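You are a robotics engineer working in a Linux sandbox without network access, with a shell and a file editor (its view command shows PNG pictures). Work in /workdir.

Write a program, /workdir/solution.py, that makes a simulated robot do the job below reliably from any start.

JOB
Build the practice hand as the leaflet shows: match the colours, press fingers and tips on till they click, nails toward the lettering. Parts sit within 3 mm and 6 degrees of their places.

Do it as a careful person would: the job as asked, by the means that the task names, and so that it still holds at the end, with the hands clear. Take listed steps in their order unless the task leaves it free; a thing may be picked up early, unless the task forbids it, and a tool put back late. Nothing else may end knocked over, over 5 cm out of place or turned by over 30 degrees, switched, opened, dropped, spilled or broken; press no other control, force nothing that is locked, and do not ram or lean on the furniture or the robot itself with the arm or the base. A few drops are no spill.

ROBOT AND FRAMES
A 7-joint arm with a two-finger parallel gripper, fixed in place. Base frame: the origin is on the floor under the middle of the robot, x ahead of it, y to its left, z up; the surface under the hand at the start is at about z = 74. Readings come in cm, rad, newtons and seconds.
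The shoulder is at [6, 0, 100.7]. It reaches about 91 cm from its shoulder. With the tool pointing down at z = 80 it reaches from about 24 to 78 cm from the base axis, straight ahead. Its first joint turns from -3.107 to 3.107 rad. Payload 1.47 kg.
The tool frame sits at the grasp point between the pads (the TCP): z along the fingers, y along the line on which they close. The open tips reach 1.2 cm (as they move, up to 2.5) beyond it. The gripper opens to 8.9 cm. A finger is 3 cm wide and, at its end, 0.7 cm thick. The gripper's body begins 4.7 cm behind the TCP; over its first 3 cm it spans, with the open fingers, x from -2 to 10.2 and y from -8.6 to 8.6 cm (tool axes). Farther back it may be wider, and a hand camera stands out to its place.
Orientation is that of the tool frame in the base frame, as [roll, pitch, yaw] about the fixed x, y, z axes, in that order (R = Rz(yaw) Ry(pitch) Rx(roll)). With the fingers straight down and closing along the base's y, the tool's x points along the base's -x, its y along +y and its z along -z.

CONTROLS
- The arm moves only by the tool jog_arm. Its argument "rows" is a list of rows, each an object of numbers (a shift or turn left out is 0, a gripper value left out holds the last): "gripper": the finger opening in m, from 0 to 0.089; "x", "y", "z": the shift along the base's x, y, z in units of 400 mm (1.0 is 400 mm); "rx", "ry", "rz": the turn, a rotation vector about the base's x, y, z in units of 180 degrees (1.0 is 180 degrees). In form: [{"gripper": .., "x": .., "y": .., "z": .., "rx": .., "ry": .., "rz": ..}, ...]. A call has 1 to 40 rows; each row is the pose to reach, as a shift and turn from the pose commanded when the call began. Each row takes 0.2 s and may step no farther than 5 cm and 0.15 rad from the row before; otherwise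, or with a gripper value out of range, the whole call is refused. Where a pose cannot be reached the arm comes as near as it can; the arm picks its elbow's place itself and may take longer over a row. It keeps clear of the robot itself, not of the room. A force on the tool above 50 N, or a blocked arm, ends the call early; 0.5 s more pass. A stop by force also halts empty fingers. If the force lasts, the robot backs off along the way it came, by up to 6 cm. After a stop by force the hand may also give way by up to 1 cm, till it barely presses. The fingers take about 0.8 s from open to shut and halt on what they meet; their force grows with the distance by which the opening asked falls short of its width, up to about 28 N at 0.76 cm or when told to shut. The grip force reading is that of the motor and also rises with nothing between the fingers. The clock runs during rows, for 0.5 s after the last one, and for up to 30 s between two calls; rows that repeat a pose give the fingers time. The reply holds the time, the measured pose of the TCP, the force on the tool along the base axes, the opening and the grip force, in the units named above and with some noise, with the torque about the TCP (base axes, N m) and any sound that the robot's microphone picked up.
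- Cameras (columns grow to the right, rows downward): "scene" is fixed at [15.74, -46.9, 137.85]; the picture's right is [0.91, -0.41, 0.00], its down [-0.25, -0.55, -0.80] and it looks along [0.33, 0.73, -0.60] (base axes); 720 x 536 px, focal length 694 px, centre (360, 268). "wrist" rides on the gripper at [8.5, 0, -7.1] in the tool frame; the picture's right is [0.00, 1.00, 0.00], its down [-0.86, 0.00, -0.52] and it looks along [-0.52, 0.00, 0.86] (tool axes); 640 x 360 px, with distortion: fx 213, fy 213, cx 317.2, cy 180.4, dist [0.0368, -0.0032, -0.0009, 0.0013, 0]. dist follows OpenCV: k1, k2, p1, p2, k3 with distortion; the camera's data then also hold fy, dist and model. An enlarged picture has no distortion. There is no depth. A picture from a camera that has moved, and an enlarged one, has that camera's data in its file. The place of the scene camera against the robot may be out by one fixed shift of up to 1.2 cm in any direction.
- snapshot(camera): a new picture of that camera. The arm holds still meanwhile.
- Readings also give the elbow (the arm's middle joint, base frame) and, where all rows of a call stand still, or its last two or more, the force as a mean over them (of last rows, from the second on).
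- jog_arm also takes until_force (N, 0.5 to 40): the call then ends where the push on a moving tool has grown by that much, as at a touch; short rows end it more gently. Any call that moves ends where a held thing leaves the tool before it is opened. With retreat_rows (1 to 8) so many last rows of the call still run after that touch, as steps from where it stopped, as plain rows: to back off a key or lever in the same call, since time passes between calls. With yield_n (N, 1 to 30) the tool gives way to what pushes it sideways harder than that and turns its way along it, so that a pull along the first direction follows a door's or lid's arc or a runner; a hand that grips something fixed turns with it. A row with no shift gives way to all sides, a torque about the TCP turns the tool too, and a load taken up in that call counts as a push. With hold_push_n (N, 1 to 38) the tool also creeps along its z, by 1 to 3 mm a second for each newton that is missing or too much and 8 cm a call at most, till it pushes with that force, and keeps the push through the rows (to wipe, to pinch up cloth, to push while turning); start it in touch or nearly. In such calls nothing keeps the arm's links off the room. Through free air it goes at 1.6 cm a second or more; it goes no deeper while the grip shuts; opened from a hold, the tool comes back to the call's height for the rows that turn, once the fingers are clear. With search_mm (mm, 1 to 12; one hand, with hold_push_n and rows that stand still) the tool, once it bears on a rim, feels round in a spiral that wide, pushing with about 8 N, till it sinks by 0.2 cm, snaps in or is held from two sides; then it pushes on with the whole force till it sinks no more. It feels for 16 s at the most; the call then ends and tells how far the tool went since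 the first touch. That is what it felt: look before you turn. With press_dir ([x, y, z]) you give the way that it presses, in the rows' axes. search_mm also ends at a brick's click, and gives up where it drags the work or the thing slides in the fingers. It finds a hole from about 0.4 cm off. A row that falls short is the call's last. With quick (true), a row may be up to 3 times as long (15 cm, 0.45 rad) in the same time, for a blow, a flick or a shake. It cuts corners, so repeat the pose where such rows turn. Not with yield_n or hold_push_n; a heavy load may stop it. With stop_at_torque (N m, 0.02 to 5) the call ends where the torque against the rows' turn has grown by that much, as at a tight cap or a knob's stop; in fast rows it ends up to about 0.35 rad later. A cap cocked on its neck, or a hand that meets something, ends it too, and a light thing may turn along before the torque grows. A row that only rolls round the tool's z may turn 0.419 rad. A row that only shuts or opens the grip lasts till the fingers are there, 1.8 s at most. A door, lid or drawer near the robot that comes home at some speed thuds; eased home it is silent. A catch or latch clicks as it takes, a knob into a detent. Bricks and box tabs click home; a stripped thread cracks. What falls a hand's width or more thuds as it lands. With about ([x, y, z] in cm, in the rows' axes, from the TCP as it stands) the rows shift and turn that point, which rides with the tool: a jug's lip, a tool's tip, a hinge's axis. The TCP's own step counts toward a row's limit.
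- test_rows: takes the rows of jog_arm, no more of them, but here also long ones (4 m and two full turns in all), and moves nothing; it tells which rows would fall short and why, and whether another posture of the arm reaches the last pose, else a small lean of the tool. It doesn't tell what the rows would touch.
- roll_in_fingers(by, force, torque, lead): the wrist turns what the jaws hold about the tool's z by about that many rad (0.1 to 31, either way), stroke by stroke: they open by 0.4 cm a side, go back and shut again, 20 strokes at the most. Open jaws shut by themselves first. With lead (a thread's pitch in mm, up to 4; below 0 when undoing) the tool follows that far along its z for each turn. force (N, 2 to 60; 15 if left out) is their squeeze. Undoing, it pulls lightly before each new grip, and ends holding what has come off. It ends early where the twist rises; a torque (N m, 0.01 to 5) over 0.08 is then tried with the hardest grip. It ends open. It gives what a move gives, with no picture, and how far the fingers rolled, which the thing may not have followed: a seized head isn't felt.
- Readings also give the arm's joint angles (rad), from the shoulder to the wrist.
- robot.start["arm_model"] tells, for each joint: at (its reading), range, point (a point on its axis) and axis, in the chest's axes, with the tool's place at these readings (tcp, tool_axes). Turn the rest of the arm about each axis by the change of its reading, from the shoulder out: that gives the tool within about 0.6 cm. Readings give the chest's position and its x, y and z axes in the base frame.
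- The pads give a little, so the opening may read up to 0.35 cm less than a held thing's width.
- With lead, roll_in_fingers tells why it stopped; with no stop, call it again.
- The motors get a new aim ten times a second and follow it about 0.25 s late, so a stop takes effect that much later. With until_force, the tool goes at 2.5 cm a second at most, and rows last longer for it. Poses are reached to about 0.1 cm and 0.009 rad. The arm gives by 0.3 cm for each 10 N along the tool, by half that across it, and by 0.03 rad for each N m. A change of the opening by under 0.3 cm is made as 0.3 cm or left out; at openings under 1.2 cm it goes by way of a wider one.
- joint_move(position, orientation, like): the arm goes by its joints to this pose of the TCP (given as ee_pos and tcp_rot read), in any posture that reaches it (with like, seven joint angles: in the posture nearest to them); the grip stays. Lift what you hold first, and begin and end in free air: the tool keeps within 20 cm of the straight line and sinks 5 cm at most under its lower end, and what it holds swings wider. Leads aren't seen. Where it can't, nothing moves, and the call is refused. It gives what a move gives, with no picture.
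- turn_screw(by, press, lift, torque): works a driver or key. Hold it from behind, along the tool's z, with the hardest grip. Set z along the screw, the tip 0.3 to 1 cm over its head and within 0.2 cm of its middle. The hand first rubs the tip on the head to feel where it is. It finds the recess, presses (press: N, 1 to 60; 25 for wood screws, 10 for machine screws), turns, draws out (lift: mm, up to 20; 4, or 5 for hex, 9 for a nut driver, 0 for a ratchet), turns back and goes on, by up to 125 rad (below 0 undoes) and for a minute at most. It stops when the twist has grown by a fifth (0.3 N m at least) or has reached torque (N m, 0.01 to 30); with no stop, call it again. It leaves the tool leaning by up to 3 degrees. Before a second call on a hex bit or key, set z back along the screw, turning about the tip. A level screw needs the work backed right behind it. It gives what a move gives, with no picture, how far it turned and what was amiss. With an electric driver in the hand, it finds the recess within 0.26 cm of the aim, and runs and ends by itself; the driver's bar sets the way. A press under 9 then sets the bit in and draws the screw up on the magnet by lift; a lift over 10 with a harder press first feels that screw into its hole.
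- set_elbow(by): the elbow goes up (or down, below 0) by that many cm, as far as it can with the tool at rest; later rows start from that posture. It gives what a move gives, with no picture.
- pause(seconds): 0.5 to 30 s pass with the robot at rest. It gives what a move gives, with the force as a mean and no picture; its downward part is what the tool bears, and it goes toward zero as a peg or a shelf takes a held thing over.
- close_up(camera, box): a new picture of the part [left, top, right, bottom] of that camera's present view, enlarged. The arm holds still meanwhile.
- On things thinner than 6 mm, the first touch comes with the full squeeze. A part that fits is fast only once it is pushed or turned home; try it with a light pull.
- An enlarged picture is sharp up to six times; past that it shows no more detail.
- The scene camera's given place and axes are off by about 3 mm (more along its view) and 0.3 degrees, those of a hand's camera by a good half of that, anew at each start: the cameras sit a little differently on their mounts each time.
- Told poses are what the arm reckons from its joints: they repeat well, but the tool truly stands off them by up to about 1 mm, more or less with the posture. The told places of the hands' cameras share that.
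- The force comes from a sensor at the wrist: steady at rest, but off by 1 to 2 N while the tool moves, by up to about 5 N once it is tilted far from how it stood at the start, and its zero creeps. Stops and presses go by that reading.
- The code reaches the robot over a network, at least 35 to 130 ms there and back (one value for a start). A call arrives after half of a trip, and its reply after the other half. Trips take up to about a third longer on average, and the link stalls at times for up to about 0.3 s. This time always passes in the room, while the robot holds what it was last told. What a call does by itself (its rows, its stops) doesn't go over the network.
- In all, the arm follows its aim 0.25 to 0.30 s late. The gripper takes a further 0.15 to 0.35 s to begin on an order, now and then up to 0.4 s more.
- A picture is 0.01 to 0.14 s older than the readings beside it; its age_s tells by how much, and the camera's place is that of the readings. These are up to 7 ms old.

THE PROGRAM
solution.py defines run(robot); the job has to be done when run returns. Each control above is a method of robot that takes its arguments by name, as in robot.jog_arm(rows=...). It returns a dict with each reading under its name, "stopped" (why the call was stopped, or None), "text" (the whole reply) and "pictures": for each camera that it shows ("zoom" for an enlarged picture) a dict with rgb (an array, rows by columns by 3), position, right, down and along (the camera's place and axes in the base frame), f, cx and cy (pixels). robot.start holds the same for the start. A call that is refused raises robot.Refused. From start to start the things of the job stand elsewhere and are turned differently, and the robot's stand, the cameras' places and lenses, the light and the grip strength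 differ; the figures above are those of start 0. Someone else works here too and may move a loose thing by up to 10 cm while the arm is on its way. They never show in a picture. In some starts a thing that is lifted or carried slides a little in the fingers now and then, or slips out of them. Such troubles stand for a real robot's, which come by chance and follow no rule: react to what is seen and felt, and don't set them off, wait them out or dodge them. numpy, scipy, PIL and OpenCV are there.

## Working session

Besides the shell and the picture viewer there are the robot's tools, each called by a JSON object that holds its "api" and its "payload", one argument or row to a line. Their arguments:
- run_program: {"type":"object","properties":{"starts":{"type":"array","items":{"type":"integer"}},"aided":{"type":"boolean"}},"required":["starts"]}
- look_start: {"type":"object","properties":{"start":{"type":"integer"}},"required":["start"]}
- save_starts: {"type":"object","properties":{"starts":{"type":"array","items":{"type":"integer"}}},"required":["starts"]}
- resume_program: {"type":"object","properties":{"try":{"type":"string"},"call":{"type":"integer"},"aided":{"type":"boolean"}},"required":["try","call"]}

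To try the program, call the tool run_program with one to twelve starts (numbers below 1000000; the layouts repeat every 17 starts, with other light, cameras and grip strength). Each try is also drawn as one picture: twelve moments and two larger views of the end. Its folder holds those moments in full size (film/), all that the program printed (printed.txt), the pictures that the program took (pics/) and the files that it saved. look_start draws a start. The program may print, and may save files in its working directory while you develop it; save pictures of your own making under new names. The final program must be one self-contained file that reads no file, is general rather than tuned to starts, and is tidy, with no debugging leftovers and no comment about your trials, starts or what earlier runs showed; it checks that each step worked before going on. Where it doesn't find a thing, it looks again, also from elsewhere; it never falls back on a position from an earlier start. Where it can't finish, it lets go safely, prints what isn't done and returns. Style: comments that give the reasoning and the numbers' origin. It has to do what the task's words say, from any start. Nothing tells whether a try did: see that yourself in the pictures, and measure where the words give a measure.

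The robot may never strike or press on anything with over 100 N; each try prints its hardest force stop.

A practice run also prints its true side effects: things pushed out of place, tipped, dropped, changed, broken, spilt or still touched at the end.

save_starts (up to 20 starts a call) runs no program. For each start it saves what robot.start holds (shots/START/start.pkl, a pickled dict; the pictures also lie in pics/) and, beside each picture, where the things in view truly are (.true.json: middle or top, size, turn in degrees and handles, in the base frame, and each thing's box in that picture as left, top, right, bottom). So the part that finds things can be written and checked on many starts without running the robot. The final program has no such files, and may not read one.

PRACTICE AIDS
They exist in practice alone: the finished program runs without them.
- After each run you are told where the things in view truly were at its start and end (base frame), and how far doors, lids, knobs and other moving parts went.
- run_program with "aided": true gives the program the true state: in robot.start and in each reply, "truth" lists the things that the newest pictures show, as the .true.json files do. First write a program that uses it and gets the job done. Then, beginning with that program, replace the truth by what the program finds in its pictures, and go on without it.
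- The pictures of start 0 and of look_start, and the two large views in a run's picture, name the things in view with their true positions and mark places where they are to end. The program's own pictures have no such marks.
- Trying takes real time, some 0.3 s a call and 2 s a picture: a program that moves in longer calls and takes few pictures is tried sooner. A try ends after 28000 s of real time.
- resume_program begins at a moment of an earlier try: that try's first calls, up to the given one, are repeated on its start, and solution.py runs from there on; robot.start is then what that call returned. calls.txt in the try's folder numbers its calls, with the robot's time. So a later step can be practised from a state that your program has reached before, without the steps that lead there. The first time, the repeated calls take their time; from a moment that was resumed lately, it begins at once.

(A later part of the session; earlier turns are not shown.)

```bash
cd /workdir && cat src/d_find.py src/e_arm.py src/f_robot.py
```

```text
# ---------------------------------------------------------------- recognising the parts

class Part:
    """A part of the kit and what is known about it."""

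    def __init__(self, kind, colour, solid):
        self.kind, self.colour, self.solid = kind, colour, solid
        self.name = f"{colour} {kind}" if colour else kind
        self.pose = None          # where it was last seen; None while it is not known
        self.last = None          # the place at which it was lost from sight or from the jaws
        self.covered = False      # a search has failed: it may lie under another till its turn comes
        self.built = False        # on its post or peg
        self.home = False         # felt to be all the way down, and heard to click if it should
        self.right = False        # seen on its seat after that
        self.misses = []          # tool poses at which taking it or setting it down has failed
        self.doubts = 0           # how often it has seemed to slide in the jaws
        self.jams = 0             # how often it has failed to go on
        # Points just within each piece: they must show the piece's colour from any side.
        self.probes = {}
        for own, corners in zip(solid.colours, solid.corners):
            if own:
                extremes = corners[np.unique(np.argmax(block(*[(-1, 0, 1)] * 3) @ corners.T, axis=1))]
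                self.probes.setdefault(own, []).extend(0.85 * extremes + 0.15 * corners.mean(0))

    def centre(self, pose=None):
        return carry(self.pose if pose is None else pose, self.solid.middle)

    def forget(self):
        self.pose, self.last, self.covered = None, self.centre(), False


def make_parts():
    """The parts in the order of the leaflet."""
    def both(colours):
        return ([Part("finger", c, finger_solid(c)) for c in colours]
                + [Part("tip", c, tip_solid(c)) for c in colours])
    return ([Part("base", None, base_solid()), Part("ring", None, ring_solid()),
             Part("palm", None, palm_solid())] + both(COLOURS[:1]) + both(COLOURS[1:]))


def resting(part, guess, height_known=0.5, pitch_known=0.15):
    """A prior for a part at rest about as guessed: upright on the flat, or lying, perhaps
    with one end on a pin or on a board's edge."""
    level = part.kind != "ring" and angle(guess[:3, 2], Z) < 30
    up, height = inverse(guess)[:3, :3] @ Z, part.centre(guess)[2]

    def prior(pose):
        lean = pose[:2, 2] / 0.003 if level else (pose[2, :3] - up) / [0.5, 0.5, pitch_known]
        return np.append(lean, (part.centre(pose)[2] - height) / height_known)
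    return prior


def likeness(part, poses, view):
    """A quick test of many poses: how well the probes show their colours."""
    poses, score = np.array(poses), 0.0
    any_own = np.max([view.share(colour) for colour in part.probes], axis=0)
    for colour, probes in part.probes.items():
        pixels = view.project(np.einsum("nij,pj->npi", poses[:, :3, :3], probes) + poses[:, None, :3, 3])
        # A piece may hide another, so any colour of the part earns half.
        shown = (view.read(view.share(colour), pixels) + view.read(any_own, pixels)) / 2
        share = 1.0 if colour == "skin" else 0.6 / max(len(part.probes) - 1, 1)
        score = score + share * np.mean(shown * view.shows(pixels), axis=1)
    return score / (1.6 if "skin" in part.probes else 0.6)


def patches(view, colour, z, least, most):
    """A colour's patches as points on the level z, those of a fitting area (cm2) only."""
    for pixels in view.blobs(colour, 6):
        points = view.on_level(pixels, z)
        middle = points.mean(0)
        ray = unit(middle - view.eye)
        area = len(pixels) * (ray @ view.pose[:3, 2]) / view.scale(middle) ** 2
        if least <= area <= most and ray[2] < -0.3:
            yield points


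def anchored(poses, anchor, view, pixel):
    """The poses, moved level so that their anchor point shows at a pixel."""
    poses = np.array(poses)
    anchors = poses[:, :3] @ np.append(anchor, 1)
    poses[:, :3, 3] += view.on_level(pixel, anchors[:, 2:]) - anchors
    return poses


def guesses(part, view, floor):
    """Groups of poses for a part on the level floor, a group for each mark of it in a view."""
    headings = range(0, 360, 15)
    if part.kind == "finger":
        anchor = (FINGER_LENGTH[part.colour] + PEG_HEIGHT / 2) * Z
        for points in patches(view, part.colour, floor + 1, 0.08, 1.6):
            pixel = view.project(points).mean(0)
            yield anchored([upright(floor * Z, 0)], anchor, view, pixel)
            yield anchored([lying((floor + 0.95) * Z, h) for h in headings], anchor, view, pixel)
    elif part.kind == "tip":
        for points in patches(view, part.colour, floor + 1, 0.08, 4.5):
            pixel = view.project(points).mean(0)
            for lies, rolls in ((False, [0]), (True, [75, 105, 135]), (True, [-75, -105, -135]),
                                (True, [0, 40, -40, 180])):
                poses = [lying((floor + 0.9) * Z, h, roll) if lies else upright(floor * Z, h)
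                         for h in headings for roll in rolls]
                # The whole nail may show, or just its free end.
                yield [p for z in (2.2, 2.5, 2.8, 3.1) for p in anchored(poses, [0, -0.8, z], view, pixel)]
    elif part.kind == "palm":
        for colour, (x, z) in PALM_PEGS.items():
            anchor = [x, 0, z + PEG_HEIGHT / 2]
            for points in patches(view, colour, floor + 5, 0.08, 1.6):
                pixel = view.project(points).mean(0)
                yield anchored([upright(floor * Z, h) for h in range(0, 360, 5)], anchor, view, pixel)
                yield anchored([lying((floor + 1.4) * Z, h, roll) for h in range(0, 360, 5)
                                for roll in (0, 180)], anchor, view, pixel)
    elif part.kind == "ring":
        for points in patches(view, "gold", floor + 1, 6, 35):
            for more in (0, 45, 90, 135):
                yield [upright([*points.mean(0)[:2], floor], long_axis(points) + more)]
    else:
        for points in patches(view, "black", floor + 1, 70, 220):
            yield [upright([*points.mean(0)[:2], floor], long_axis(points))]


def long_axis(points):
    return heading(np.linalg.eigh(np.cov(points[:, :2].T))[1][:, 1])


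def hidden(point, view, others, slack):
    """Whether a point is out of a view, or lies more than slack behind something else."""
    depth = first_met([*others, *view.hand], view.eye, unit(point - view.eye)[None])[0][0]
    return depth < np.linalg.norm(point - view.eye) - slack or not view.shows(view.project(point), 5)


def overlaps(part, pose, others):
    """Whether a part at a pose would lie within other things."""
    probes = carry(pose, next(iter(part.probes.values())))
    return any(solid.contains(at, probes).mean() > 0.3 for solid, at in others)


def in_sight(part, view, others):
    """Whether a view shows enough of a part to tell if it is still there."""
    probes = carry(part.pose, np.vstack(list(part.probes.values())))
    probes = probes[::len(probes) // 20 + 1]
    return (view.scale(part.centre()) > 9 and view.shows(view.project(probes), 8).all()
            and np.mean([hidden(probe, view, others, 0.5) for probe in probes]) < 0.3)


def search(part, views, floor, others=()):
    """Poses at which the views show a part, as (quality, pose), the best first."""
    tries = []
    for view in views:
        for poses in guesses(part, view, floor):
            scores = likeness(part, poses, view)
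            if scores.max() < 0.55:
                continue
            # It may have fallen onto the base, or onto the ring or the lying palm.
            sight = part.centre(poses[scores.argmax()]) - view.eye
            for pose in (shift(rise * sight / sight[2]) @ poses[scores.argmax()] for rise in (0, 1.3, 2.8)):
                if not (overlaps(part, pose, others) or hidden(part.centre(pose), view, others, part.solid.radius)):
                    tries.append((scores.max(), pose, view))
                    break
    tries.sort(key=lambda t: -t[0])
    fits, begun = [], []
    for _, pose, view in tries:
        if len(begun) < 10 and not any(alike(part, pose, other, 0.4, 12) for other in begun):
            begun.append(pose)
            prior = resting(part, pose)
            pose, quality = fit(part.solid, pose, [view], prior, others, (0.6, 0.5, 0.35, 0.2))
            if quality > 0.3 and not overlaps(part, pose, others):
                fits.append((quality, pose, prior))
    fits.sort(key=lambda t: -t[0])
    found, begun = [], []
    for _, pose, prior in fits:
        if len(begun) < 4 and not any(alike(part, pose, other, 0.3, 10) for other in begun):
            begun.append(pose)
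            found.append(fit(part.solid, pose, views, prior, others)[::-1])
    return sorted(found, key=lambda t: -t[0])


def alike(part, a, b, cm, degrees):
    """Whether two poses of a part are the same within limits, as far as its shape tells."""
    across = angle(a[:3, 0], b[:3, 0])
    across = dict(finger=0, ring=min(across, 180 - across)).get(part.kind, across)
    return (np.linalg.norm(part.centre(a) - part.centre(b)) < cm
            and max(angle(a[:3, 2], b[:3, 2]), across) < degrees)


# ---------------------------------------------------------------- recognising the rest

def roughness(pose, points, views, colour=None):
    """The fine contrast at some points of a thing, relative to its brightness there; nan where
    no view shows them all (in the colour, if one is given)."""
    seen = []
    for view in views:
        pixels = view.project(carry(pose, points))[None]
        scale = view.scale(carry(pose, points[0]))
        if scale > 8 and view.shows(pixels, 2).all() and (
                colour is None or view.read(view.share(colour), pixels).mean() > 0.85):
            grey = view.rgb[..., 1]
            fine, coarse = (view.read(cv2.blur(grey, (int(1 + cm * scale),) * 2), pixels)
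                            for cm in (0.1, 1.0))
            seen.append(np.std(fine - coarse) / (coarse.mean() + 20))
    return np.mean(seen) if seen else np.nan


def lettering(base, views):
    """How much more print the base shows on its -y side than on the other; 0 if not seen."""
    strip = block(np.arange(-2.7, 2.7, 0.1), np.arange(-4.8, -3.2, 0.1), (BASE_SIZE[2],))
    near_side, far_side = (roughness(base @ turn(Z, yaw), strip, views) for yaw in (0, 180))
    return np.nan_to_num(near_side - far_side)


def flat(guess, height_known):
    """A prior for a thing that stands flat at about the guess's height."""
    return lambda pose: np.append(pose[:2, 2] / 0.002, (pose[2, 3] - guess[2, 3]) / height_known)


def find_boards(views, level):
    """The poses of the two boards, up to half a turn; None for one that is not seen."""
    fits = []
    for view in views:
        for points in patches(view, "board", level + BOARD_THICK, 120, 600):
            middle, _, yaw = cv2.minAreaRect(points[:, :2].astype(np.float32))
            for which, more in itertools.product((0, 1), (0, 90)):
                guess = upright([*middle, level], yaw + more)
                pose, quality = fit(board_solid(BOARDS[which][0]), guess, [view], flat(guess, 0.05),
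                                    reaches=(2, 1.5, 1, 0.6, 0.4))
                fits.append((quality, which, pose))
    found = [None, None]
    for quality, which, pose in sorted(fits, key=lambda t: -t[0]):
        other = found[1 - which]
        if quality > 0.45 and found[which] is None and (other is None or apart(other, pose) > 15):
            found[which] = pose
    return found


def face_pins(board, pose, views):
    """The board's pose or the half-turned one, whichever has its pins where some show."""
    _, places, _, height = board
    spot = block(np.linspace(-0.6, 0.6, 9), np.linspace(-0.6, 0.6, 9), (BOARD_THICK + height / 2,))

    def evidence(pose):      # a plain board is rough by about 0.01, one with a pin by 0.08
        return np.nansum([min(roughness(pose @ shift(x, y, 0), spot, views, "board"), 0.07) - 0.04
                          for x, y in places])
    return max(pose, pose @ turn(Z, 180), key=evidence)


def find_leaflet(views, base):
    """The leaflet's pose, from its white face with wood before it and beside it; or None."""
    solid = leaflet_solid()
    inside = [(x, 0.45 * up, 0.89 * up) for x in np.linspace(-19.5, 19.5, 9) for up in (1.5, 3)]
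    before = [(x, -1.5, 0) for x in np.linspace(-19.5, 19.5, 9)]
    beside = [(x, 0.45 * up, 0.89 * up) for x in (-23, 23) for up in (1, 3, 5)]
    places = base[:3, 3] + block(np.arange(-46, 47, 1.5), np.arange(-46, 47, 1.5), (0,))
    best = (0.0, None)
    for yaw in range(0, 360, 4):
        axes = turn(Z, yaw)[:3, :3]
        away = (places - base[:3, 3]) @ axes
        ahead = places[(away[:, 1] > 7) & (away[:, 1] < 35) & (np.abs(away[:, 0]) < 25)]
        score = 1.0
        for colour, probes in (("white", inside), ("wood", before), ("wood", beside)):
            pixels = [view.project(ahead[:, None] + probes @ axes.T) for view in views]
            seen = sum(view.shows(p) for view, p in zip(views, pixels))
            shown = sum(view.read(view.share(colour), p) * view.shows(p) for view, p in zip(views, pixels))
            score = score * np.mean((shown + 0.1) / (seen + 0.2), axis=1)
        best = max(best, (score.max(), upright(ahead[score.argmax()], yaw)), key=lambda t: t[0])
    if best[0] > 0.4:
        return fit(solid, best[1], views, flat(best[1], 0.05), reaches=(1.5, 1, 0.6))[0]


# ---------------------------------------------------------------- the arm's kinematics

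class Chain:
    """The arm's joints, from robot.start["arm_model"]."""
    MAST = 1.7        # rad of the first joint: beyond it the elbow meets the mast on the stand

    def __init__(self, start):
        model = start["arm_model"]
        chest = frame(np.array(start["chest axes"]).T, start["chest position"])
        self.zero = np.array(model["at"])
        self.low, self.high = np.array(model["range"]).T
        self.points = carry(chest, model["point"])
        self.axes = unit(np.array(model["axis"]) @ chest[:3, :3].T)
        self.tool = chest @ frame(Rotation.from_matrix(np.array(model["tool_axes"]).T).as_matrix(),
                                  model["tcp"])
        self.shoulder = self.points[0]

    def forward(self, joints):
        """The tool's pose, and a point on each joint's axis and that axis."""
        axes, origin = np.eye(3), np.zeros(3)
        points, directions = np.empty((7, 3)), np.empty((7, 3))
        for i, change in enumerate(joints - self.zero):
            points[i], directions[i] = axes @ self.points[i] + origin, axes @ self.axes[i]
            axes = axes @ cv2.Rodrigues(change * self.axes[i])[0]
            origin = points[i] - axes @ self.points[i]
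        return frame(axes, origin) @ self.tool, points, directions

    def easy(self, joints, slack=0.0):
        """Whether the elbow is up and bent, the wrist bent the usual way and all joints are off
        their stops.  Between such postures the arm moves without flips."""
        return (joints[0] < self.MAST + slack and abs(joints[2]) < 1.0 and joints[3] > 0.7 - slack
                and abs(joints[4]) < 2.6 and joints[5] > 0.25 - slack and abs(joints[6]) < 2.85 + slack)

    @staticmethod
    def strain(joints):
        """A cost for postures near the mast (with the elbow up, as the arm will have it), a
        stretched elbow, a straight wrist or the wrist's stops."""
        return (1.5 * max(0, joints[0] + 0.7 * joints[2] - 1.65) + 0.5 * max(0, 1.0 - joints[3])
                + 0.3 * max(0, abs(joints[4]) - 1.2) + 0.5 * max(0, 0.6 - joints[5])
                + 0.02 * abs(joints[6]) + 0.4 * max(0, abs(joints[6]) - 2.2))

    def solve(self, pose, joints, margin=0.06):
        """Joint angles for a pose, from a first guess on, or None.  The spare freedom goes to
        keeping the elbow up (the third joint near zero) and off the mast."""
        joints = np.array(joints, float)
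        for attempt in range(40):
            tool, points, axes = self.forward(joints)
            # 30 cm weigh as much as a radian.
            error = np.append((pose[:3, 3] - tool[:3, 3]) / 30,
                              cv2.Rodrigues(pose[:3, :3] @ tool[:3, :3].T)[0])
            if attempt > 3 + 6 * (joints[0] > self.MAST - 0.2) and np.abs(error).max() < 1e-3:
                return joints
            slope = np.hstack([np.cross(axes, tool[:3, 3] - points) / 30, axes]).T
            back = slope.T @ np.linalg.inv(slope @ slope.T + 1e-3 * np.eye(6))
            wish = np.zeros(7)
            wish[[0, 2]] = -np.array([3 * max(0, joints[0] - self.MAST + 0.2), 0.4 * joints[2]]) * (attempt < 12)
            step = back @ (error - slope @ wish) + wish
            joints += step * min(1, 0.5 / (np.abs(step).max() + 1e-9))
            joints[[4, 6]] = np.radians(wrap(np.degrees(joints[[4, 6]])))
            joints[:6] = np.clip(joints, self.low + margin, self.high - margin)[:6]
        return None


# ---------------------------------------------------------------- the robot

DOWN = np.diag([-1.0, 1, -1, 1])


def tool_pose(tcp, yaw, tilt=0.0):
    """Fingers down, the camera on the side away from the heading yaw; a tilt swings the
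    fingers toward the camera's side, which lifts the camera."""
    return shift(tcp) @ turn(Z, yaw) @ turn(Y, tilt) @ DOWN


def camera_pose(picture):
    axes = np.array([picture["right"], picture["down"], picture["along"]]).T
    return frame(Rotation.from_matrix(axes).as_matrix(), picture["position"])


class Arm:
    """The controls, with poses as matrices."""

    def __init__(self, robot):
        self.robot, self.chain, self.clicks = robot, Chain(robot.start), 0
        self.note(robot.start)
        self.lens = robot.start["pictures"]["wrist"]
        self.mount, self.gains = inverse(self.tool) @ camera_pose(self.lens), np.ones(3)
        self.calibrated = False

    def note(self, reply, aim=None, underway=False):
        """Takes in a reply.  Rows count from the commanded pose, the aim, and the tool scatters
        about that by 0.5 mm; so the aim is kept as long as the tool bears it out."""
        self.reply, self.time = reply, reply["time_s"]
        self.tool = frame(Rotation.from_euler("xyz", reply["tcp_rot"]).as_matrix(), reply["ee_pos"])
        self.joints, self.opening = np.array(reply["joint angles"]), reply["opening"]
        self.clicks += any(sound in str(reply.get("heard")) for sound in ("snap", "click"))
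        kept = aim is not None and not reply["stopped"] and (
            underway or apart(aim, self.tool) < 0.14 and twist(aim, self.tool) < 0.8)
        self.aim, self.still = aim if kept else self.tool, False

    def settle(self):
        """The reply to a move comes while the tool still swings by up to 1 mm: waits for it to
        stand.  The next rows then count from where it really is."""
        if not self.still:
            self.note(self.robot.pause(seconds=0.5))
            self.still = True

    def jog(self, *stops, opening=None, step=4.8, **options):
        """Straight moves from stop to stop, in rows of so many cm at most."""
        poses = []
        for start, end in zip((self.aim, *stops), stops):
            move = np.append(end[:3, 3] - start[:3, 3], rotvec(end @ inverse(start)))
            count = int(max(np.linalg.norm(move[:3]) / step, np.linalg.norm(move[3:]) / 0.145)) + 1
            poses += [nudge(start, move * (i + 1) / count, start[:3, 3]) for i in range(count)]
        grip = {} if opening is None else dict(gripper=float(np.clip(opening / 100, 0, 0.089)))
        while poses:
            moves = [np.append((pose[:3, 3] - self.aim[:3, 3]) / 40, rotvec(pose @ inverse(self.aim)) / np.pi)
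                     for pose in poses[:40]]
            # A rotation vector flips at half a turn: end the call before that.
            moves = list(itertools.takewhile(lambda move: np.linalg.norm(move[3:]) < 0.95, moves))
            rows = [dict(zip(("x", "y", "z", "rx", "ry", "rz"), move.tolist()), **grip) for move in moves]
            aim, poses = poses[len(rows) - 1], poses[len(rows):]
            self.note(self.robot.jog_arm(rows=rows, **options), aim, bool(poses))
            if self.reply["stopped"]:
                return

    def grip(self, opening):
        self.jog(self.aim, opening=opening)
        if self.reply["stopped"]:       # a stop also halts the fingers
            self.jog(self.aim, opening=opening)

    def push(self, newtons, rows=5):
        """Pushes straight down with a force, for so many rows.  Under load the arm strays outward
        and the palm tips on its post: the tool has to give way sideways, or a part jams."""
        self.note(self.robot.jog_arm(rows=[dict(z=0.0)] * rows, hold_push_n=newtons, yield_n=2,
                                     press_dir=[0, 0, -1]))

    def camera(self, tool=None):
        return (self.tool if tool is None else tool) @ self.mount

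    def view(self, point, radius):
        """An enlarged picture from the hand's camera that shows a ball about a point."""
        self.settle()
        local = carry(inverse(self.camera()), point)
        flat = local[:2] / max(local[2], 1.0)
        lens = self.lens
        middle = [lens["cx"], lens["cy"]] + lens["f"] * flat * (1 + lens["dist"][0] * (flat @ flat))
        size = np.array(lens["rgb"].shape[1::-1])
        wanted = lens["f"] * radius / max(local[2], 1.0) * np.sqrt(1 + flat @ flat)
        half = size * np.clip(wanted / size[1], 1 / 12, 1 / 2)     # sharp up to six times
        middle = np.clip(middle, half, size - half)
        reply = self.robot.close_up(camera="wrist", box=np.append(middle - half, middle + half).tolist())
        # The camera's place comes from the tool's pose, not from the picture's data: the two
        # differ by about 1 mm, and it is the tool that has to be aimed.
        hand = [(jaws_solid(self.opening), self.tool), (knuckles_solid(self.opening), self.tool)]
        return View(reply["pictures"]["zoom"], self.camera(), self.gains, hand)

    def calibrate(self):
        """Finds how the hand's camera sits on its mount, from the jaws that it sees."""
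        self.grip(4.0)
        view = self.view(carry(self.tool, [0, 0, 1.8]), 1.9)
        jaws, view.hand = view.hand[0], []
        # The mount is told to 0.2 degrees, but only to 2 or 3 mm.
        seen, quality = fit(*jaws, [view], near(self.tool, 0.3, 0.05),
                            reaches=(0.5, 0.4, 0.3, 0.2, 0.1, 0.05, 0.04))
        TRACE("jaws", quality, (inverse(self.tool) @ seen)[:3, 3])
        if quality > 0.6:
            self.mount, self.calibrated = inverse(seen) @ view.pose, True
        self.grip(8.9)

    def lift_elbow(self):
        """The arm lets its elbow drift sideways, and then its wrist may flip: sets it up again."""
        best = self.chain.solve(self.tool, self.joints)
        if best is not None:
            sag = self.chain.forward(best)[1][3, 2] - self.chain.forward(self.joints)[1][3, 2]
            if sag > 0.6:
                self.note(self.robot.set_elbow(by=float(sag) + 2), self.aim)
                TRACE("elbow", sag, self.joints - best)

    def swing(self, pose, joints):
        """Goes to a pose by the joints, which also sets the posture."""
        self.note(self.robot.joint_move(
            position=pose[:3, 3].tolist(), like=joints.tolist(),
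            orientation=Rotation.from_matrix(pose[:3, :3]).as_euler("xyz").tolist()))
```

```bash
cd /workdir && cat src/g_room.py src/i_scout.py
```

```text
# ---------------------------------------------------------------- room to move

def surface(pieces, spacing):
    """Points all over convex pieces, about so far apart."""
    points = []
    for corners in pieces:
        for triangle in corners[ConvexHull(corners).simplices]:
            n = int(np.linalg.norm(triangle - np.roll(triangle, 1, 0), axis=1).max() / spacing) + 1
            i, j = np.triu_indices(n + 1)
            points.append(np.column_stack([i, j - i, n - j]) @ triangle / n)
    points = np.vstack(points)
    first = np.unique(np.round(points / (0.8 * spacing)), axis=0, return_index=True)[1]
    return np.vstack([points[first], *pieces]).astype(np.float32)


@functools.lru_cache(maxsize=None)
def hand_points(millimetres):
    opening = millimetres / 10
    return np.vstack([surface(jaws_solid(opening).corners, 0.3), surface(hand_pieces(opening), 0.8)])


def hand_at(tool, opening):
    return carry(tool, hand_points(round(10 * opening)))


class Clutter:
    """Height maps of the floor (table and boards) and of what stands on it.  What clears them
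    at some pose can also come straight down to that pose."""
    CELL = 0.125
    MARGINS = (0.125, 0.25, 0.5, 1.0, 2.0)

    def __init__(self, things, boards, level):
        corners = np.vstack([carry(pose, solid.points) for solid, pose in things + boards] or [Z])
        self.corner = corners.min(0)[:2] - 10
        self.count = 8 * (1 + (corners.max(0)[:2] + 10 - self.corner).astype(int))
        self.floor = self.widen(self.draw(boards, level), 2)
        self.tops, top, done = [], self.draw(things, 0), 0
        for cells in (round(margin / self.CELL) for margin in self.MARGINS):
            top, done = self.widen(top, cells - done), cells
            self.tops.append(top)
        # For the arm's links: cells of 1 cm, widened by 7 cm in all.
        self.coarse = self.widen(np.maximum(top[::8, ::8], self.floor[::8, ::8]), 5)

    def draw(self, things, ground):
        heights = np.full(self.count, ground, np.float32)
        for solid, pose in things:
            for corners, planes in zip(solid.corners, solid.planes):
                corners, planes = carry(pose, corners), planes @ inverse(pose)
                cells = (corners[:, :2] - self.corner) / self.CELL - 0.5
                low = cells.min(0).astype(int)
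                mask = np.zeros(cells.max(0).astype(int) + 2 - low, np.uint8)
                hull = cv2.convexHull(np.round(16 * (cells - low)[:, ::-1]).astype(np.int32))
                i, j = (np.argwhere(cv2.fillConvexPoly(mask, hull, 1, shift=4)) + low).T
                places = np.column_stack([self.corner + self.CELL * (np.column_stack([i, j]) + 0.5),
                                          np.zeros(len(i)), np.ones(len(i))])
                roofs = planes[planes[:, 2] > 0.3]
                top = np.min(-places @ roofs.T / roofs[:, 2], axis=1, initial=corners[:, 2].max())
                heights[i, j] = np.maximum(heights[i, j], top)
        return heights

    @staticmethod
    def widen(heights, cells):
        for i in range(cells):      # squares and crosses in turn make nearly a disc
            heights = cv2.dilate(heights, cv2.getStructuringElement(
                cv2.MORPH_RECT if i % 2 == 0 else cv2.MORPH_CROSS, (3, 3)))
        return heights

    def cells(self, points):
        return tuple(np.clip((points[:, :2] - self.corner) / self.CELL, 0, self.count - 1).astype(int).T)

    def gap(self, points):
        """The least height of the points over the floor."""
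        return np.min(points[:, 2] - self.floor[self.cells(points)])

    def room(self, points):
        """The widest of the margins that all the points keep from the things."""
        cells, kept = self.cells(points), 0.0
        for margin, top in zip(self.MARGINS, self.tops):
            if np.any(points[:, 2] < top[cells] + margin):
                break
            kept = margin
        return kept

    def lack(self, points, margin):
        """How far the points have to rise to keep a margin from the things and 1.5 cm from the floor."""
        cells = self.cells(points)
        tops = self.tops[self.MARGINS.index(margin)][cells]
        return np.max(np.maximum(tops + margin, self.floor[cells] + 1.5) - points[:, 2])

    def spares(self, chain, joints):
        """Whether the wrist and the forearm, 6.5 cm in radius at most, keep clear."""
        tool, points, _ = chain.forward(joints)
        line = np.vstack([carry(tool, [[0, 0, -22], [0, 0, -25]]), np.linspace(points[4], points[3], 9)])
        i, j = self.cells(line)
        return np.all(line[:, 2] > self.coarse[i // 8, j // 8] + 7.5)


LEVEL = 0.12      # a slope: the longest finger has 0.14 with one end on a board's edge


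class World:
    """What is known to stand on the table."""

    def __init__(self):
        self.level = 74.0
        self.parts = make_parts()
        self.base, self.ring, self.palm = self.parts[:3]
        self.base.built = self.base.home = self.base.right = True
        self.boards, self.fixtures = [], []

    def things(self, *without):
        return self.fixtures + [(part.solid, part.pose) for part in self.parts
                                if part.pose is not None and part not in without]

    def clutter(self, *without):
        return Clutter(self.things(*without), self.boards, self.level)

    def loose(self, near, within, *without):
        """The loose parts within so many cm of a point, the nearest first."""
        away = {part: np.linalg.norm((part.centre() - near)[:2]) for part in self.parts
                if part.pose is not None and not part.built and part not in without}
        return sorted((part for part in away if away[part] < within), key=away.get)

    def inside(self, points):
        """How far points lie within the part of the table that is safe to use: the boards lie side
        by side along its front, with 40 cm of it to either side and 7 cm before them."""
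        first, second = (pose[:3, 3] for _, pose in self.boards)
        around = carry(turn(Z, heading(first - second)), block((-20, 20), (-3, 3), (0,)))
        corners = np.vstack([carry(pose, solid.points) + more for solid, pose in self.boards for more in around])
        edges = ConvexHull(corners[:, :2]).equations
        return -np.max(points[..., :2] @ edges[:, :2].T + edges[:, 2], axis=-1)

    def floor(self, points):
        """The height of what a part would lie on at each point: table, board or base."""
        heights = np.full(np.shape(points)[:-1], self.level)
        for solid, pose in self.boards:
            on = np.all(np.abs(carry(inverse(pose), points)[..., :2]) < solid.points.max(0)[:2], axis=-1)
            heights = np.where(on, self.level + BOARD_THICK, heights)
        if self.base.pose is not None:
            out = np.linalg.norm(carry(inverse(self.base.pose), points)[..., :2] / BASE_SIZE[:2], axis=-1)
            dome = np.interp(out, (0.4, 1), (BASE_CROWN, BASE_SIZE[2]))
            heights = np.where(out < 1, self.level + dome, heights)
        return heights

    def gap(self, part, pose):
        """How far a part at a pose is over the floor.  One that stands or lies level rests on
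        what is under its middle; one that leans, on whatever it meets first."""
        points = carry(pose, part.solid.points)
        leans = LEVEL < abs(pose[2, 2]) < np.sqrt(1 - LEVEL ** 2)
        return np.min(points[:, 2] - self.floor(points if leans else part.centre(pose)))

    def settle(self, part, pose, eye):
        """A loose part's pose, slid along the line of sight till it rests on the floor."""
        sight = part.centre(pose) - eye
        poses = [shift(rise * sight / sight[2]) @ pose for rise in sorted(np.arange(-2, 2, 0.1), key=abs)]
        return min(poses, key=lambda pose: max(0.15, abs(self.gap(part, pose))))

    def on_floor(self, part, pose, cm=np.inf):
        """A prior for a loose part within so many cm of a pose.  Pictures from above tell its
        height and its pitch far worse than the floor does, unless it lies on other things."""
        centre, level = part.centre(pose), part.kind in ("finger", "tip") and abs(pose[2, 2]) < LEVEL
        if level:       # its taper lets the far end down by 1 to 3 degrees
            pitch = unit(np.cross(Z, pose[:3, 2])) * (pose[2, 2] + 0.03)
            pose = nudge(pose, np.append([0, 0, 0], pitch), centre)
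        gap = self.gap(part, pose)
        known = 0.25 if abs(gap) > 0.4 else 0.04 if pose[2, 2] > 0.99 else 0.08
        rests = resting(part, shift(-gap * (gap < 0.4) * Z) @ pose, known, 0.04 if level else 0.15)
        return lambda new: np.append(rests(new), (part.centre(new) - centre)[:2] / cm)

    def on_seat(self, part, cm, yaw=1.0):
        """A prior for a part that is built in, within so many cm and degrees of yaw of where it
        was last seen.  Its height is that of its seat."""
        guess = part.pose.copy()
        guess[2, 3] = self.level if part is self.base else self.seat(part)[2, 3]
        lean = dict(base=0.05, ring=0.2, palm=0.3).get(part.kind, 0.6)
        return near(guess, [cm, cm, 0.03], [lean, lean, yaw])

    def host(self, part):
        """What a part goes onto."""
        if part.kind == "tip":
            return next(p for p in self.parts if p.kind == "finger" and p.colour == part.colour)
        return self.palm if part.kind == "finger" else self.base

    def move(self, part, pose):
        """Notes a part's new pose; what is built onto it goes along."""
        for other in self.parts[1:]:
            if other.built and part.built and self.host(other) is part:
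                self.move(other, pose @ inverse(part.pose) @ other.pose)
        part.pose = pose

    def loosen(self, part):
        """Notes that a part is off its seat, and with it what was built onto it."""
        part.built = part.home = part.right = False
        part.forget()
        for other in self.parts[1:]:
            if other.built and self.host(other) is part:
                self.loosen(other)

    def askew(self, part):
        """By how many degrees a tip's nail is turned from the lettering."""
        return heading((inverse(self.base.pose) @ part.pose)[:3, 0]) * (part.kind == "tip")

    def depth(self, part):
        """How far the post or the peg stands up from a part's seat."""
        ring = POST[2] - BASE_CROWN
        return dict(ring=ring, palm=ring - RING_SIZE[2]).get(part.kind, PEG_HEIGHT)

    def peg_top(self, part):
        return carry(self.seat(part), self.depth(part) * Z)

    def seat(self, part):
        """The pose that a part is to have, on its host as that stands now."""
        if part.kind in ("ring", "palm"):
            return self.base.pose @ shift(0, 0, BASE_CROWN + RING_SIZE[2] * (part.kind == "palm"))
        palm = self.palm.pose if self.palm.built else self.seat(self.palm)
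        x, z = PALM_PEGS[part.colour]
        seat = palm @ shift(x, 0, z)
        if part.kind == "tip":
            finger = self.host(part)
            top = (finger.pose if finger.built else seat) @ shift(0, 0, FINGER_LENGTH[part.colour])
            seat = frame(seat[:3, :3], top[:3, 3])
        return seat


# ---------------------------------------------------------------- going about and looking

class Trouble(Exception):
    """A step did not go as planned."""
    retries = 10


class Knock(Trouble):
    """The hand has run into something on a way that was thought to be free."""
    retries = 2


class Stuck(Trouble):
    """A full search, for a thing or for a way to get at it, has found nothing."""
    retries = 2


class Scout:
    """Moves the hand about and keeps what is known of the world up to date."""
    TOUCH = 4.0       # newtons: twice the error of the force reading in motion
    # The share of its edges that a fit finds.  From near, a right one has 0.75 or more and a
    # wrong one under 0.6; from afar the two overlap; where a part is no more, there are few.
    CLEAR, SURE, GONE = 0.75, 0.62, 0.35

    def __init__(self, robot):
        self.arm, self.world = Arm(robot), World()
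        self.plan = Planner(self.arm, self.world)
        self.holds = self.grasp = None          # the part in the jaws, and how it is held

    def cargo(self):
        return self.holds and (self.holds.solid, self.grasp.held)

    def grips(self):
        """Whether the opening fits the held part; the pads give by up to 0.35 cm."""
        return -0.6 < self.arm.opening - self.grasp.width < 0.35

    def check_hold(self):
        if self.holds and not self.grips():
            raise Trouble(f"the {self.holds.name} has slipped from the jaws")

    def move(self, *stops, **options):
        """Jogs, and makes sure of having arrived."""
        arm = self.arm
        arm.jog(*stops, **options)
        self.check_hold()
        stopped = arm.reply["stopped"]
        if stopped or apart(arm.tool, stops[-1]) > 0.5 or twist(arm.tool, stops[-1]) > 3:
            # A call also ends short of the robot's own body, and where a held part slides far.
            harmless = (not stopped or "until_force" in options
                        or "robot's body" in stopped or "left the tool" in stopped)
            raise (Trouble if harmless else Knock)(stopped or "the arm falls short")

    def approach(self, goal):
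        """Goes straight to a pose near things; a touch is trouble."""
        self.move(goal, step=0.5, until_force=self.TOUCH + 1)

    def rise(self, clutter, least=0):
        """Goes straight up till the hand is free to travel."""
        goal = self.plan.above(self.arm.aim, self.arm.opening, self.cargo(), clutter, least)
        if apart(goal, self.arm.aim) > 0.1:
            self.arm.jog(goal, step=2.0)
            self.check_hold()

    def unwind(self):
        """Brings a twisted arm back to an easy posture, high enough for the hand to swing."""
        arm, high = self.arm, self.world.level + 42
        arm.jog(shift((high - arm.tool[2, 3]) * Z) @ arm.aim)
        bearing = self.plan.bearing(arm.tool[:3, 3])
        goal = tool_pose(carry(upright([*arm.chain.shoulder[:2], high], bearing), 42 * X), bearing + 180)
        arm.swing(goal, self.plan.posture(goal, Clutter([], [], self.world.level)))

    def travel(self, goal, joints, clutter):
        arm = self.arm
        self.rise(clutter)
        if not arm.chain.easy(self.plan.present(), 0.2):
            self.unwind()
        way = goal, joints, clutter, self.cargo(), arm.opening
        poses = joints is not None and (self.holds and self.plan.skim(*way) or self.plan.route(*way))
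        if not poses:
            raise Trouble("no clear way")
        for stretch in np.array_split(poses, len(poses) // 14 + 1):
            arm.lift_elbow()
            self.move(*stretch)
        TRACE("travelled", len(poses), joints, arm.joints - joints)

    def hover(self, tool, joints, least):
        """Travels to a place straight over a pose, higher by least or more."""
        clutter = self.world.clutter()
        goal = self.plan.above(tool, self.arm.opening, self.cargo(), clutter, least)
        self.travel(goal, self.plan.posture(goal, clutter, joints, 0.15), clutter)

    def face(self, target, yaw, slant, distance, off, screens=(), clutter=None):
        """Brings the camera to a viewpoint."""
        clutter = clutter or self.world.clutter()
        found = self.plan.viewpoint(target, yaw, slant, distance, off, clutter, self.cargo(), screens)
        if found is None:
            raise Trouble("no viewpoint")
        self.travel(*found, clutter)

    def overlook(self, point):
        """Looks down on a point from over the height of the leaflet, whatever stands around."""
        point = np.append(point[:2], self.world.level)
        sky = Clutter([], [], self.world.level + 27)
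        self.rise(self.world.clutter() if self.world.boards else sky)
        self.face(point, self.plan.bearing(point) + 180, 0, 42.5, 20, clutter=sky)
        return self.arm.view(point, 100)

    def overlooks(self, points):
        """Yields each of the points that the camera gets over, with the view from there."""
        for point in points:
            try:
                yield np.append(point[:2], self.world.level), self.overlook(point)
            except Knock:
                raise
            except Trouble as trouble:
                print(f"Looking from elsewhere: {trouble}")

    def tiles(self, point):
        """Views of 42 by 60 cm about a point, at 15 pixels to the cm."""
        yaw = heading(self.arm.tool[:3, 0])
        return [self.arm.view(carry(upright(point, yaw), place), 12)
                for place in block((-9, 9), (-9, 9), (0,))]

    def close_view(self, part, pose=None):
        return self.arm.view(part.centre(pose), 1.1 * part.solid.radius + 0.4)

    def sweep(self, near):
        """Places to search from, on an arc about the robot, the nearest to a point first."""
        bearing = self.plan.bearing(near)
        return [carry(upright(self.plan.chain.shoulder, bearing + more), 55 * X)
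                for more in (0, 35, -35, 70, -70)]

    def locate_boards(self):
        """Flies over the table till both boards show.  Returns their poses and the views."""
        arm, level = self.arm, self.world.level
        scene = arm.robot.start["pictures"]["scene"]
        views = [View(scene, camera_pose(scene)), arm.view(carry(arm.tool, 30 * Z), 100)]
        for view in views:
            view.balance()
        seen = [points.mean(0) for view in views
                for points in patches(view, "board", level + BOARD_THICK, 60, 600)]
        seen = [point for point in seen if 25 < self.plan.distance(point) < 95]
        middle = [(np.min(seen, 0) + np.max(seen, 0)) / 2] if seen else []
        wide = []
        for _, view in self.overlooks(middle + seen + self.sweep(arm.robot.start["ee_pos"])):
            wide.append(view)
            arm.gains = arm.gains * wide[-1].balance()
            if not arm.calibrated and not self.holds:
                arm.calibrate()
            boards = find_boards(wide, level)
            if all(pose is not None for pose in boards):
                return boards, wide
        raise Stuck("the boards are not to be seen")

    def survey(self):
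        """Finds the boards, the base, the leaflet and all the loose parts."""
        arm, world = self.arm, self.world
        boards, wide = self.locate_boards()
        TRACE("calibrated", arm.calibrated, arm.mount[:3, 3], arm.gains)
        places = [pose[:3, 3] for pose in boards]
        tiles = [arm.view((places[0] + places[1]) / 2, 13)]
        for place in sorted(places, key=self.plan.distance, reverse=True):
            for side in (-8, 8):        # two viewpoints tell heights
                wide.append(self.overlook(carry(upright(place, self.plan.bearing(place)), side * Y)))
                tiles += self.tiles(place)
        world.boards, world.fixtures = [], []
        for board, pose in zip(BOARDS, boards):
            solid = board_solid(board[0])
            pose = face_pins(board, fit(solid, pose, tiles, flat(pose, 0.05))[0], tiles)
            world.boards.append((solid, pose))
            world.fixtures.append((pins_solid(*board[1:]), pose))
        self.seek(world.base, (places[0] + places[1]) / 2, tiles + wide)
        leaflet = find_leaflet(wide, world.base.pose)
        if leaflet is None:
            raise Stuck("the leaflet is not to be seen")
        world.fixtures.append((leaflet_solid(), leaflet))
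        loose = [part for part in world.parts if not part.built and part is not self.holds]
        for part in loose:
            part.pose = None
        # A finger's peg may pass for a nail, but not the other way round: tips come last.
        for part in sorted(loose, key=lambda p: p.kind == "tip"):
            self.recognise(part, tiles, self.CLEAR)
        for part in loose:
            if part.pose is None:
                self.seek(part, places[part.kind in ("ring", "palm")], tiles)
        TRACE("survey", views=tiles + wide)

    def recognise(self, part, views, least=SURE):
        """Searches views for a part.  Returns the quality of the find, or 0 if it is under least."""
        world = self.world
        others = world.fixtures if part is world.base else world.things(part) + self.carried()
        floor = world.level + (part is not world.base) * BOARD_THICK / 2
        found = search(part, views, floor, others)
        TRACE("recognise", part, found)
        if not found or found[0][0] < least:
            return 0.0
        quality, pose = found[0]
        if part is world.base:
            side = lettering(pose, views)
            TRACE("lettering", side)
            if abs(side) < 0.05:
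                return 0.0
            pose = pose @ turn(Z, 180 * (side < 0))
        else:       # from one viewpoint the distance is known least
            rested = world.settle(part, pose, views[0].eye)
            rested, fair = fit(part.solid, rested, views, world.on_floor(part, rested), others)
            pose = rested if fair > quality - 0.1 else pose
        world.move(part, pose)
        return quality

    def spot(self, part, views):
        """Tells whether views from afar show a part.  A doubtful find is checked from as near
        as may be while the palm, 10 cm tall, might stand anywhere."""
        world = self.world
        quality = self.recognise(part, views, self.SURE if part is world.base else self.GONE)
        if part is world.base or not 0 < quality < self.CLEAR:
            return quality > 0
        centre, part.pose = part.centre(), None
        clutter = Clutter(world.things(), [], world.level + 11)
        nearer = self.plan.viewpoint(centre, self.plan.bearing(centre) + 180, 0, 23, 14, clutter,
                                     self.cargo(), world.things())
        if nearer is None:
            return False
        self.travel(*nearer, clutter)
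        return self.recognise(part, [self.arm.view(centre, part.solid.radius + 3)]) > 0

    def seek(self, part, near, views=()):
        """Searches for a part: in the views at hand, about a point, then all over the table."""
        world = self.world
        around = [carry(upright(near, self.plan.bearing(near)), offset)
                  for offset in ((0, 0, 0), (-8, 14, 0), (-8, -14, 0))]
        if views and self.spot(part, views):
            return
        boards = [pose[:3, 3] for _, pose in world.boards]
        for point, wide in self.overlooks(around + boards + self.sweep(np.mean(boards, axis=0))):
            if self.spot(part, self.tiles(point) + [wide]):
                return
        part.covered = True
        raise Stuck(f"the {part.name} is not to be seen")

    def confirm(self, part, views, prior, least=SURE, sure=SURE):
        """Fits a part anew where it is thought to be; tells whether it is there.  The fit is
        kept if it is sure."""
        pose, quality = fit(part.solid, part.pose, views, prior, self.world.things(part) + self.carried())
        TRACE("confirm", part, pose, quality, views=views)
        if quality >= sure:
            self.world.move(part, pose)
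        return quality >= least

    def carried(self):
        return [(self.holds.solid, self.arm.tool @ self.grasp.held)] if self.holds else []

    def look_over(self, part, yaw):
        """Looks down on a loose part and on those around it.  It takes a second viewpoint to
        tell how one lies that does not stand."""
        world, centre = self.world, part.centre()
        close, around = [], []
        for slant in (0,) if part.pose[2, 2] > 0.99 else (0, 24):
            self.face(centre, yaw, slant, 16 + 2 * part.solid.radius, 14, world.things(part))
            close.append(self.close_view(part))
            around.append([self.arm.view(centre, radius) for radius in (6.5, 13)])
        lost = [] if self.confirm(part, close, world.on_floor(part, part.pose)) else [part]
        for other in world.loose(centre, 20, part):
            views = [view for pair in around
                     for view in [view for view in pair if in_sight(other, view, world.things(other))][:1]]
            if views and not self.confirm(other, views, world.on_floor(other, other.pose, 0.2), self.GONE):
                lost.append(other)
        for other in lost:
            other.forget()
        for other in lost:
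            # The two viewpoints disagree about a part that is still rolling.
            self.recognise(other, sum(around, close)) or self.recognise(other, around[-1])
        for other in lost:
            if other.pose is None:
                self.seek(other, other.last)

    def follow(self, part, ahead):
        """Finds a part anew near where it was.  A round one may still be on the move, slowly:
        it is noted where it will be so many seconds ahead."""
        arm, track = self.arm, []
        for seconds in (0.5, 1.5):
            arm.note(arm.robot.pause(seconds=seconds))
            if not self.recognise(part, [arm.view(part.centre(), part.solid.radius + 4)], self.CLEAR):
                raise Trouble(f"the {part.name} has moved")
            track.append((arm.time, part.centre() * [1, 1, 0]))
        seconds, way = (b - a for a, b in zip(*track))
        TRACE("follow", seconds, way)
        if np.linalg.norm(way) > 0.25:      # less than that may be an error of the pictures
            part.pose = shift(way * ahead / seconds) @ part.pose

    def check_base(self, target, yaw, screens=()):
        """Looks straight down on a point of the hand, and makes sure that the base is where it was."""
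        world, base = self.world, self.world.base
        self.face(target, yaw, 0, 15, 4, screens)
        if not self.confirm(base, [self.arm.view(base.centre(), 10)], world.on_seat(base, 0.15)):
            self.seek(base, base.centre())
            raise Trouble("the base has moved")
```

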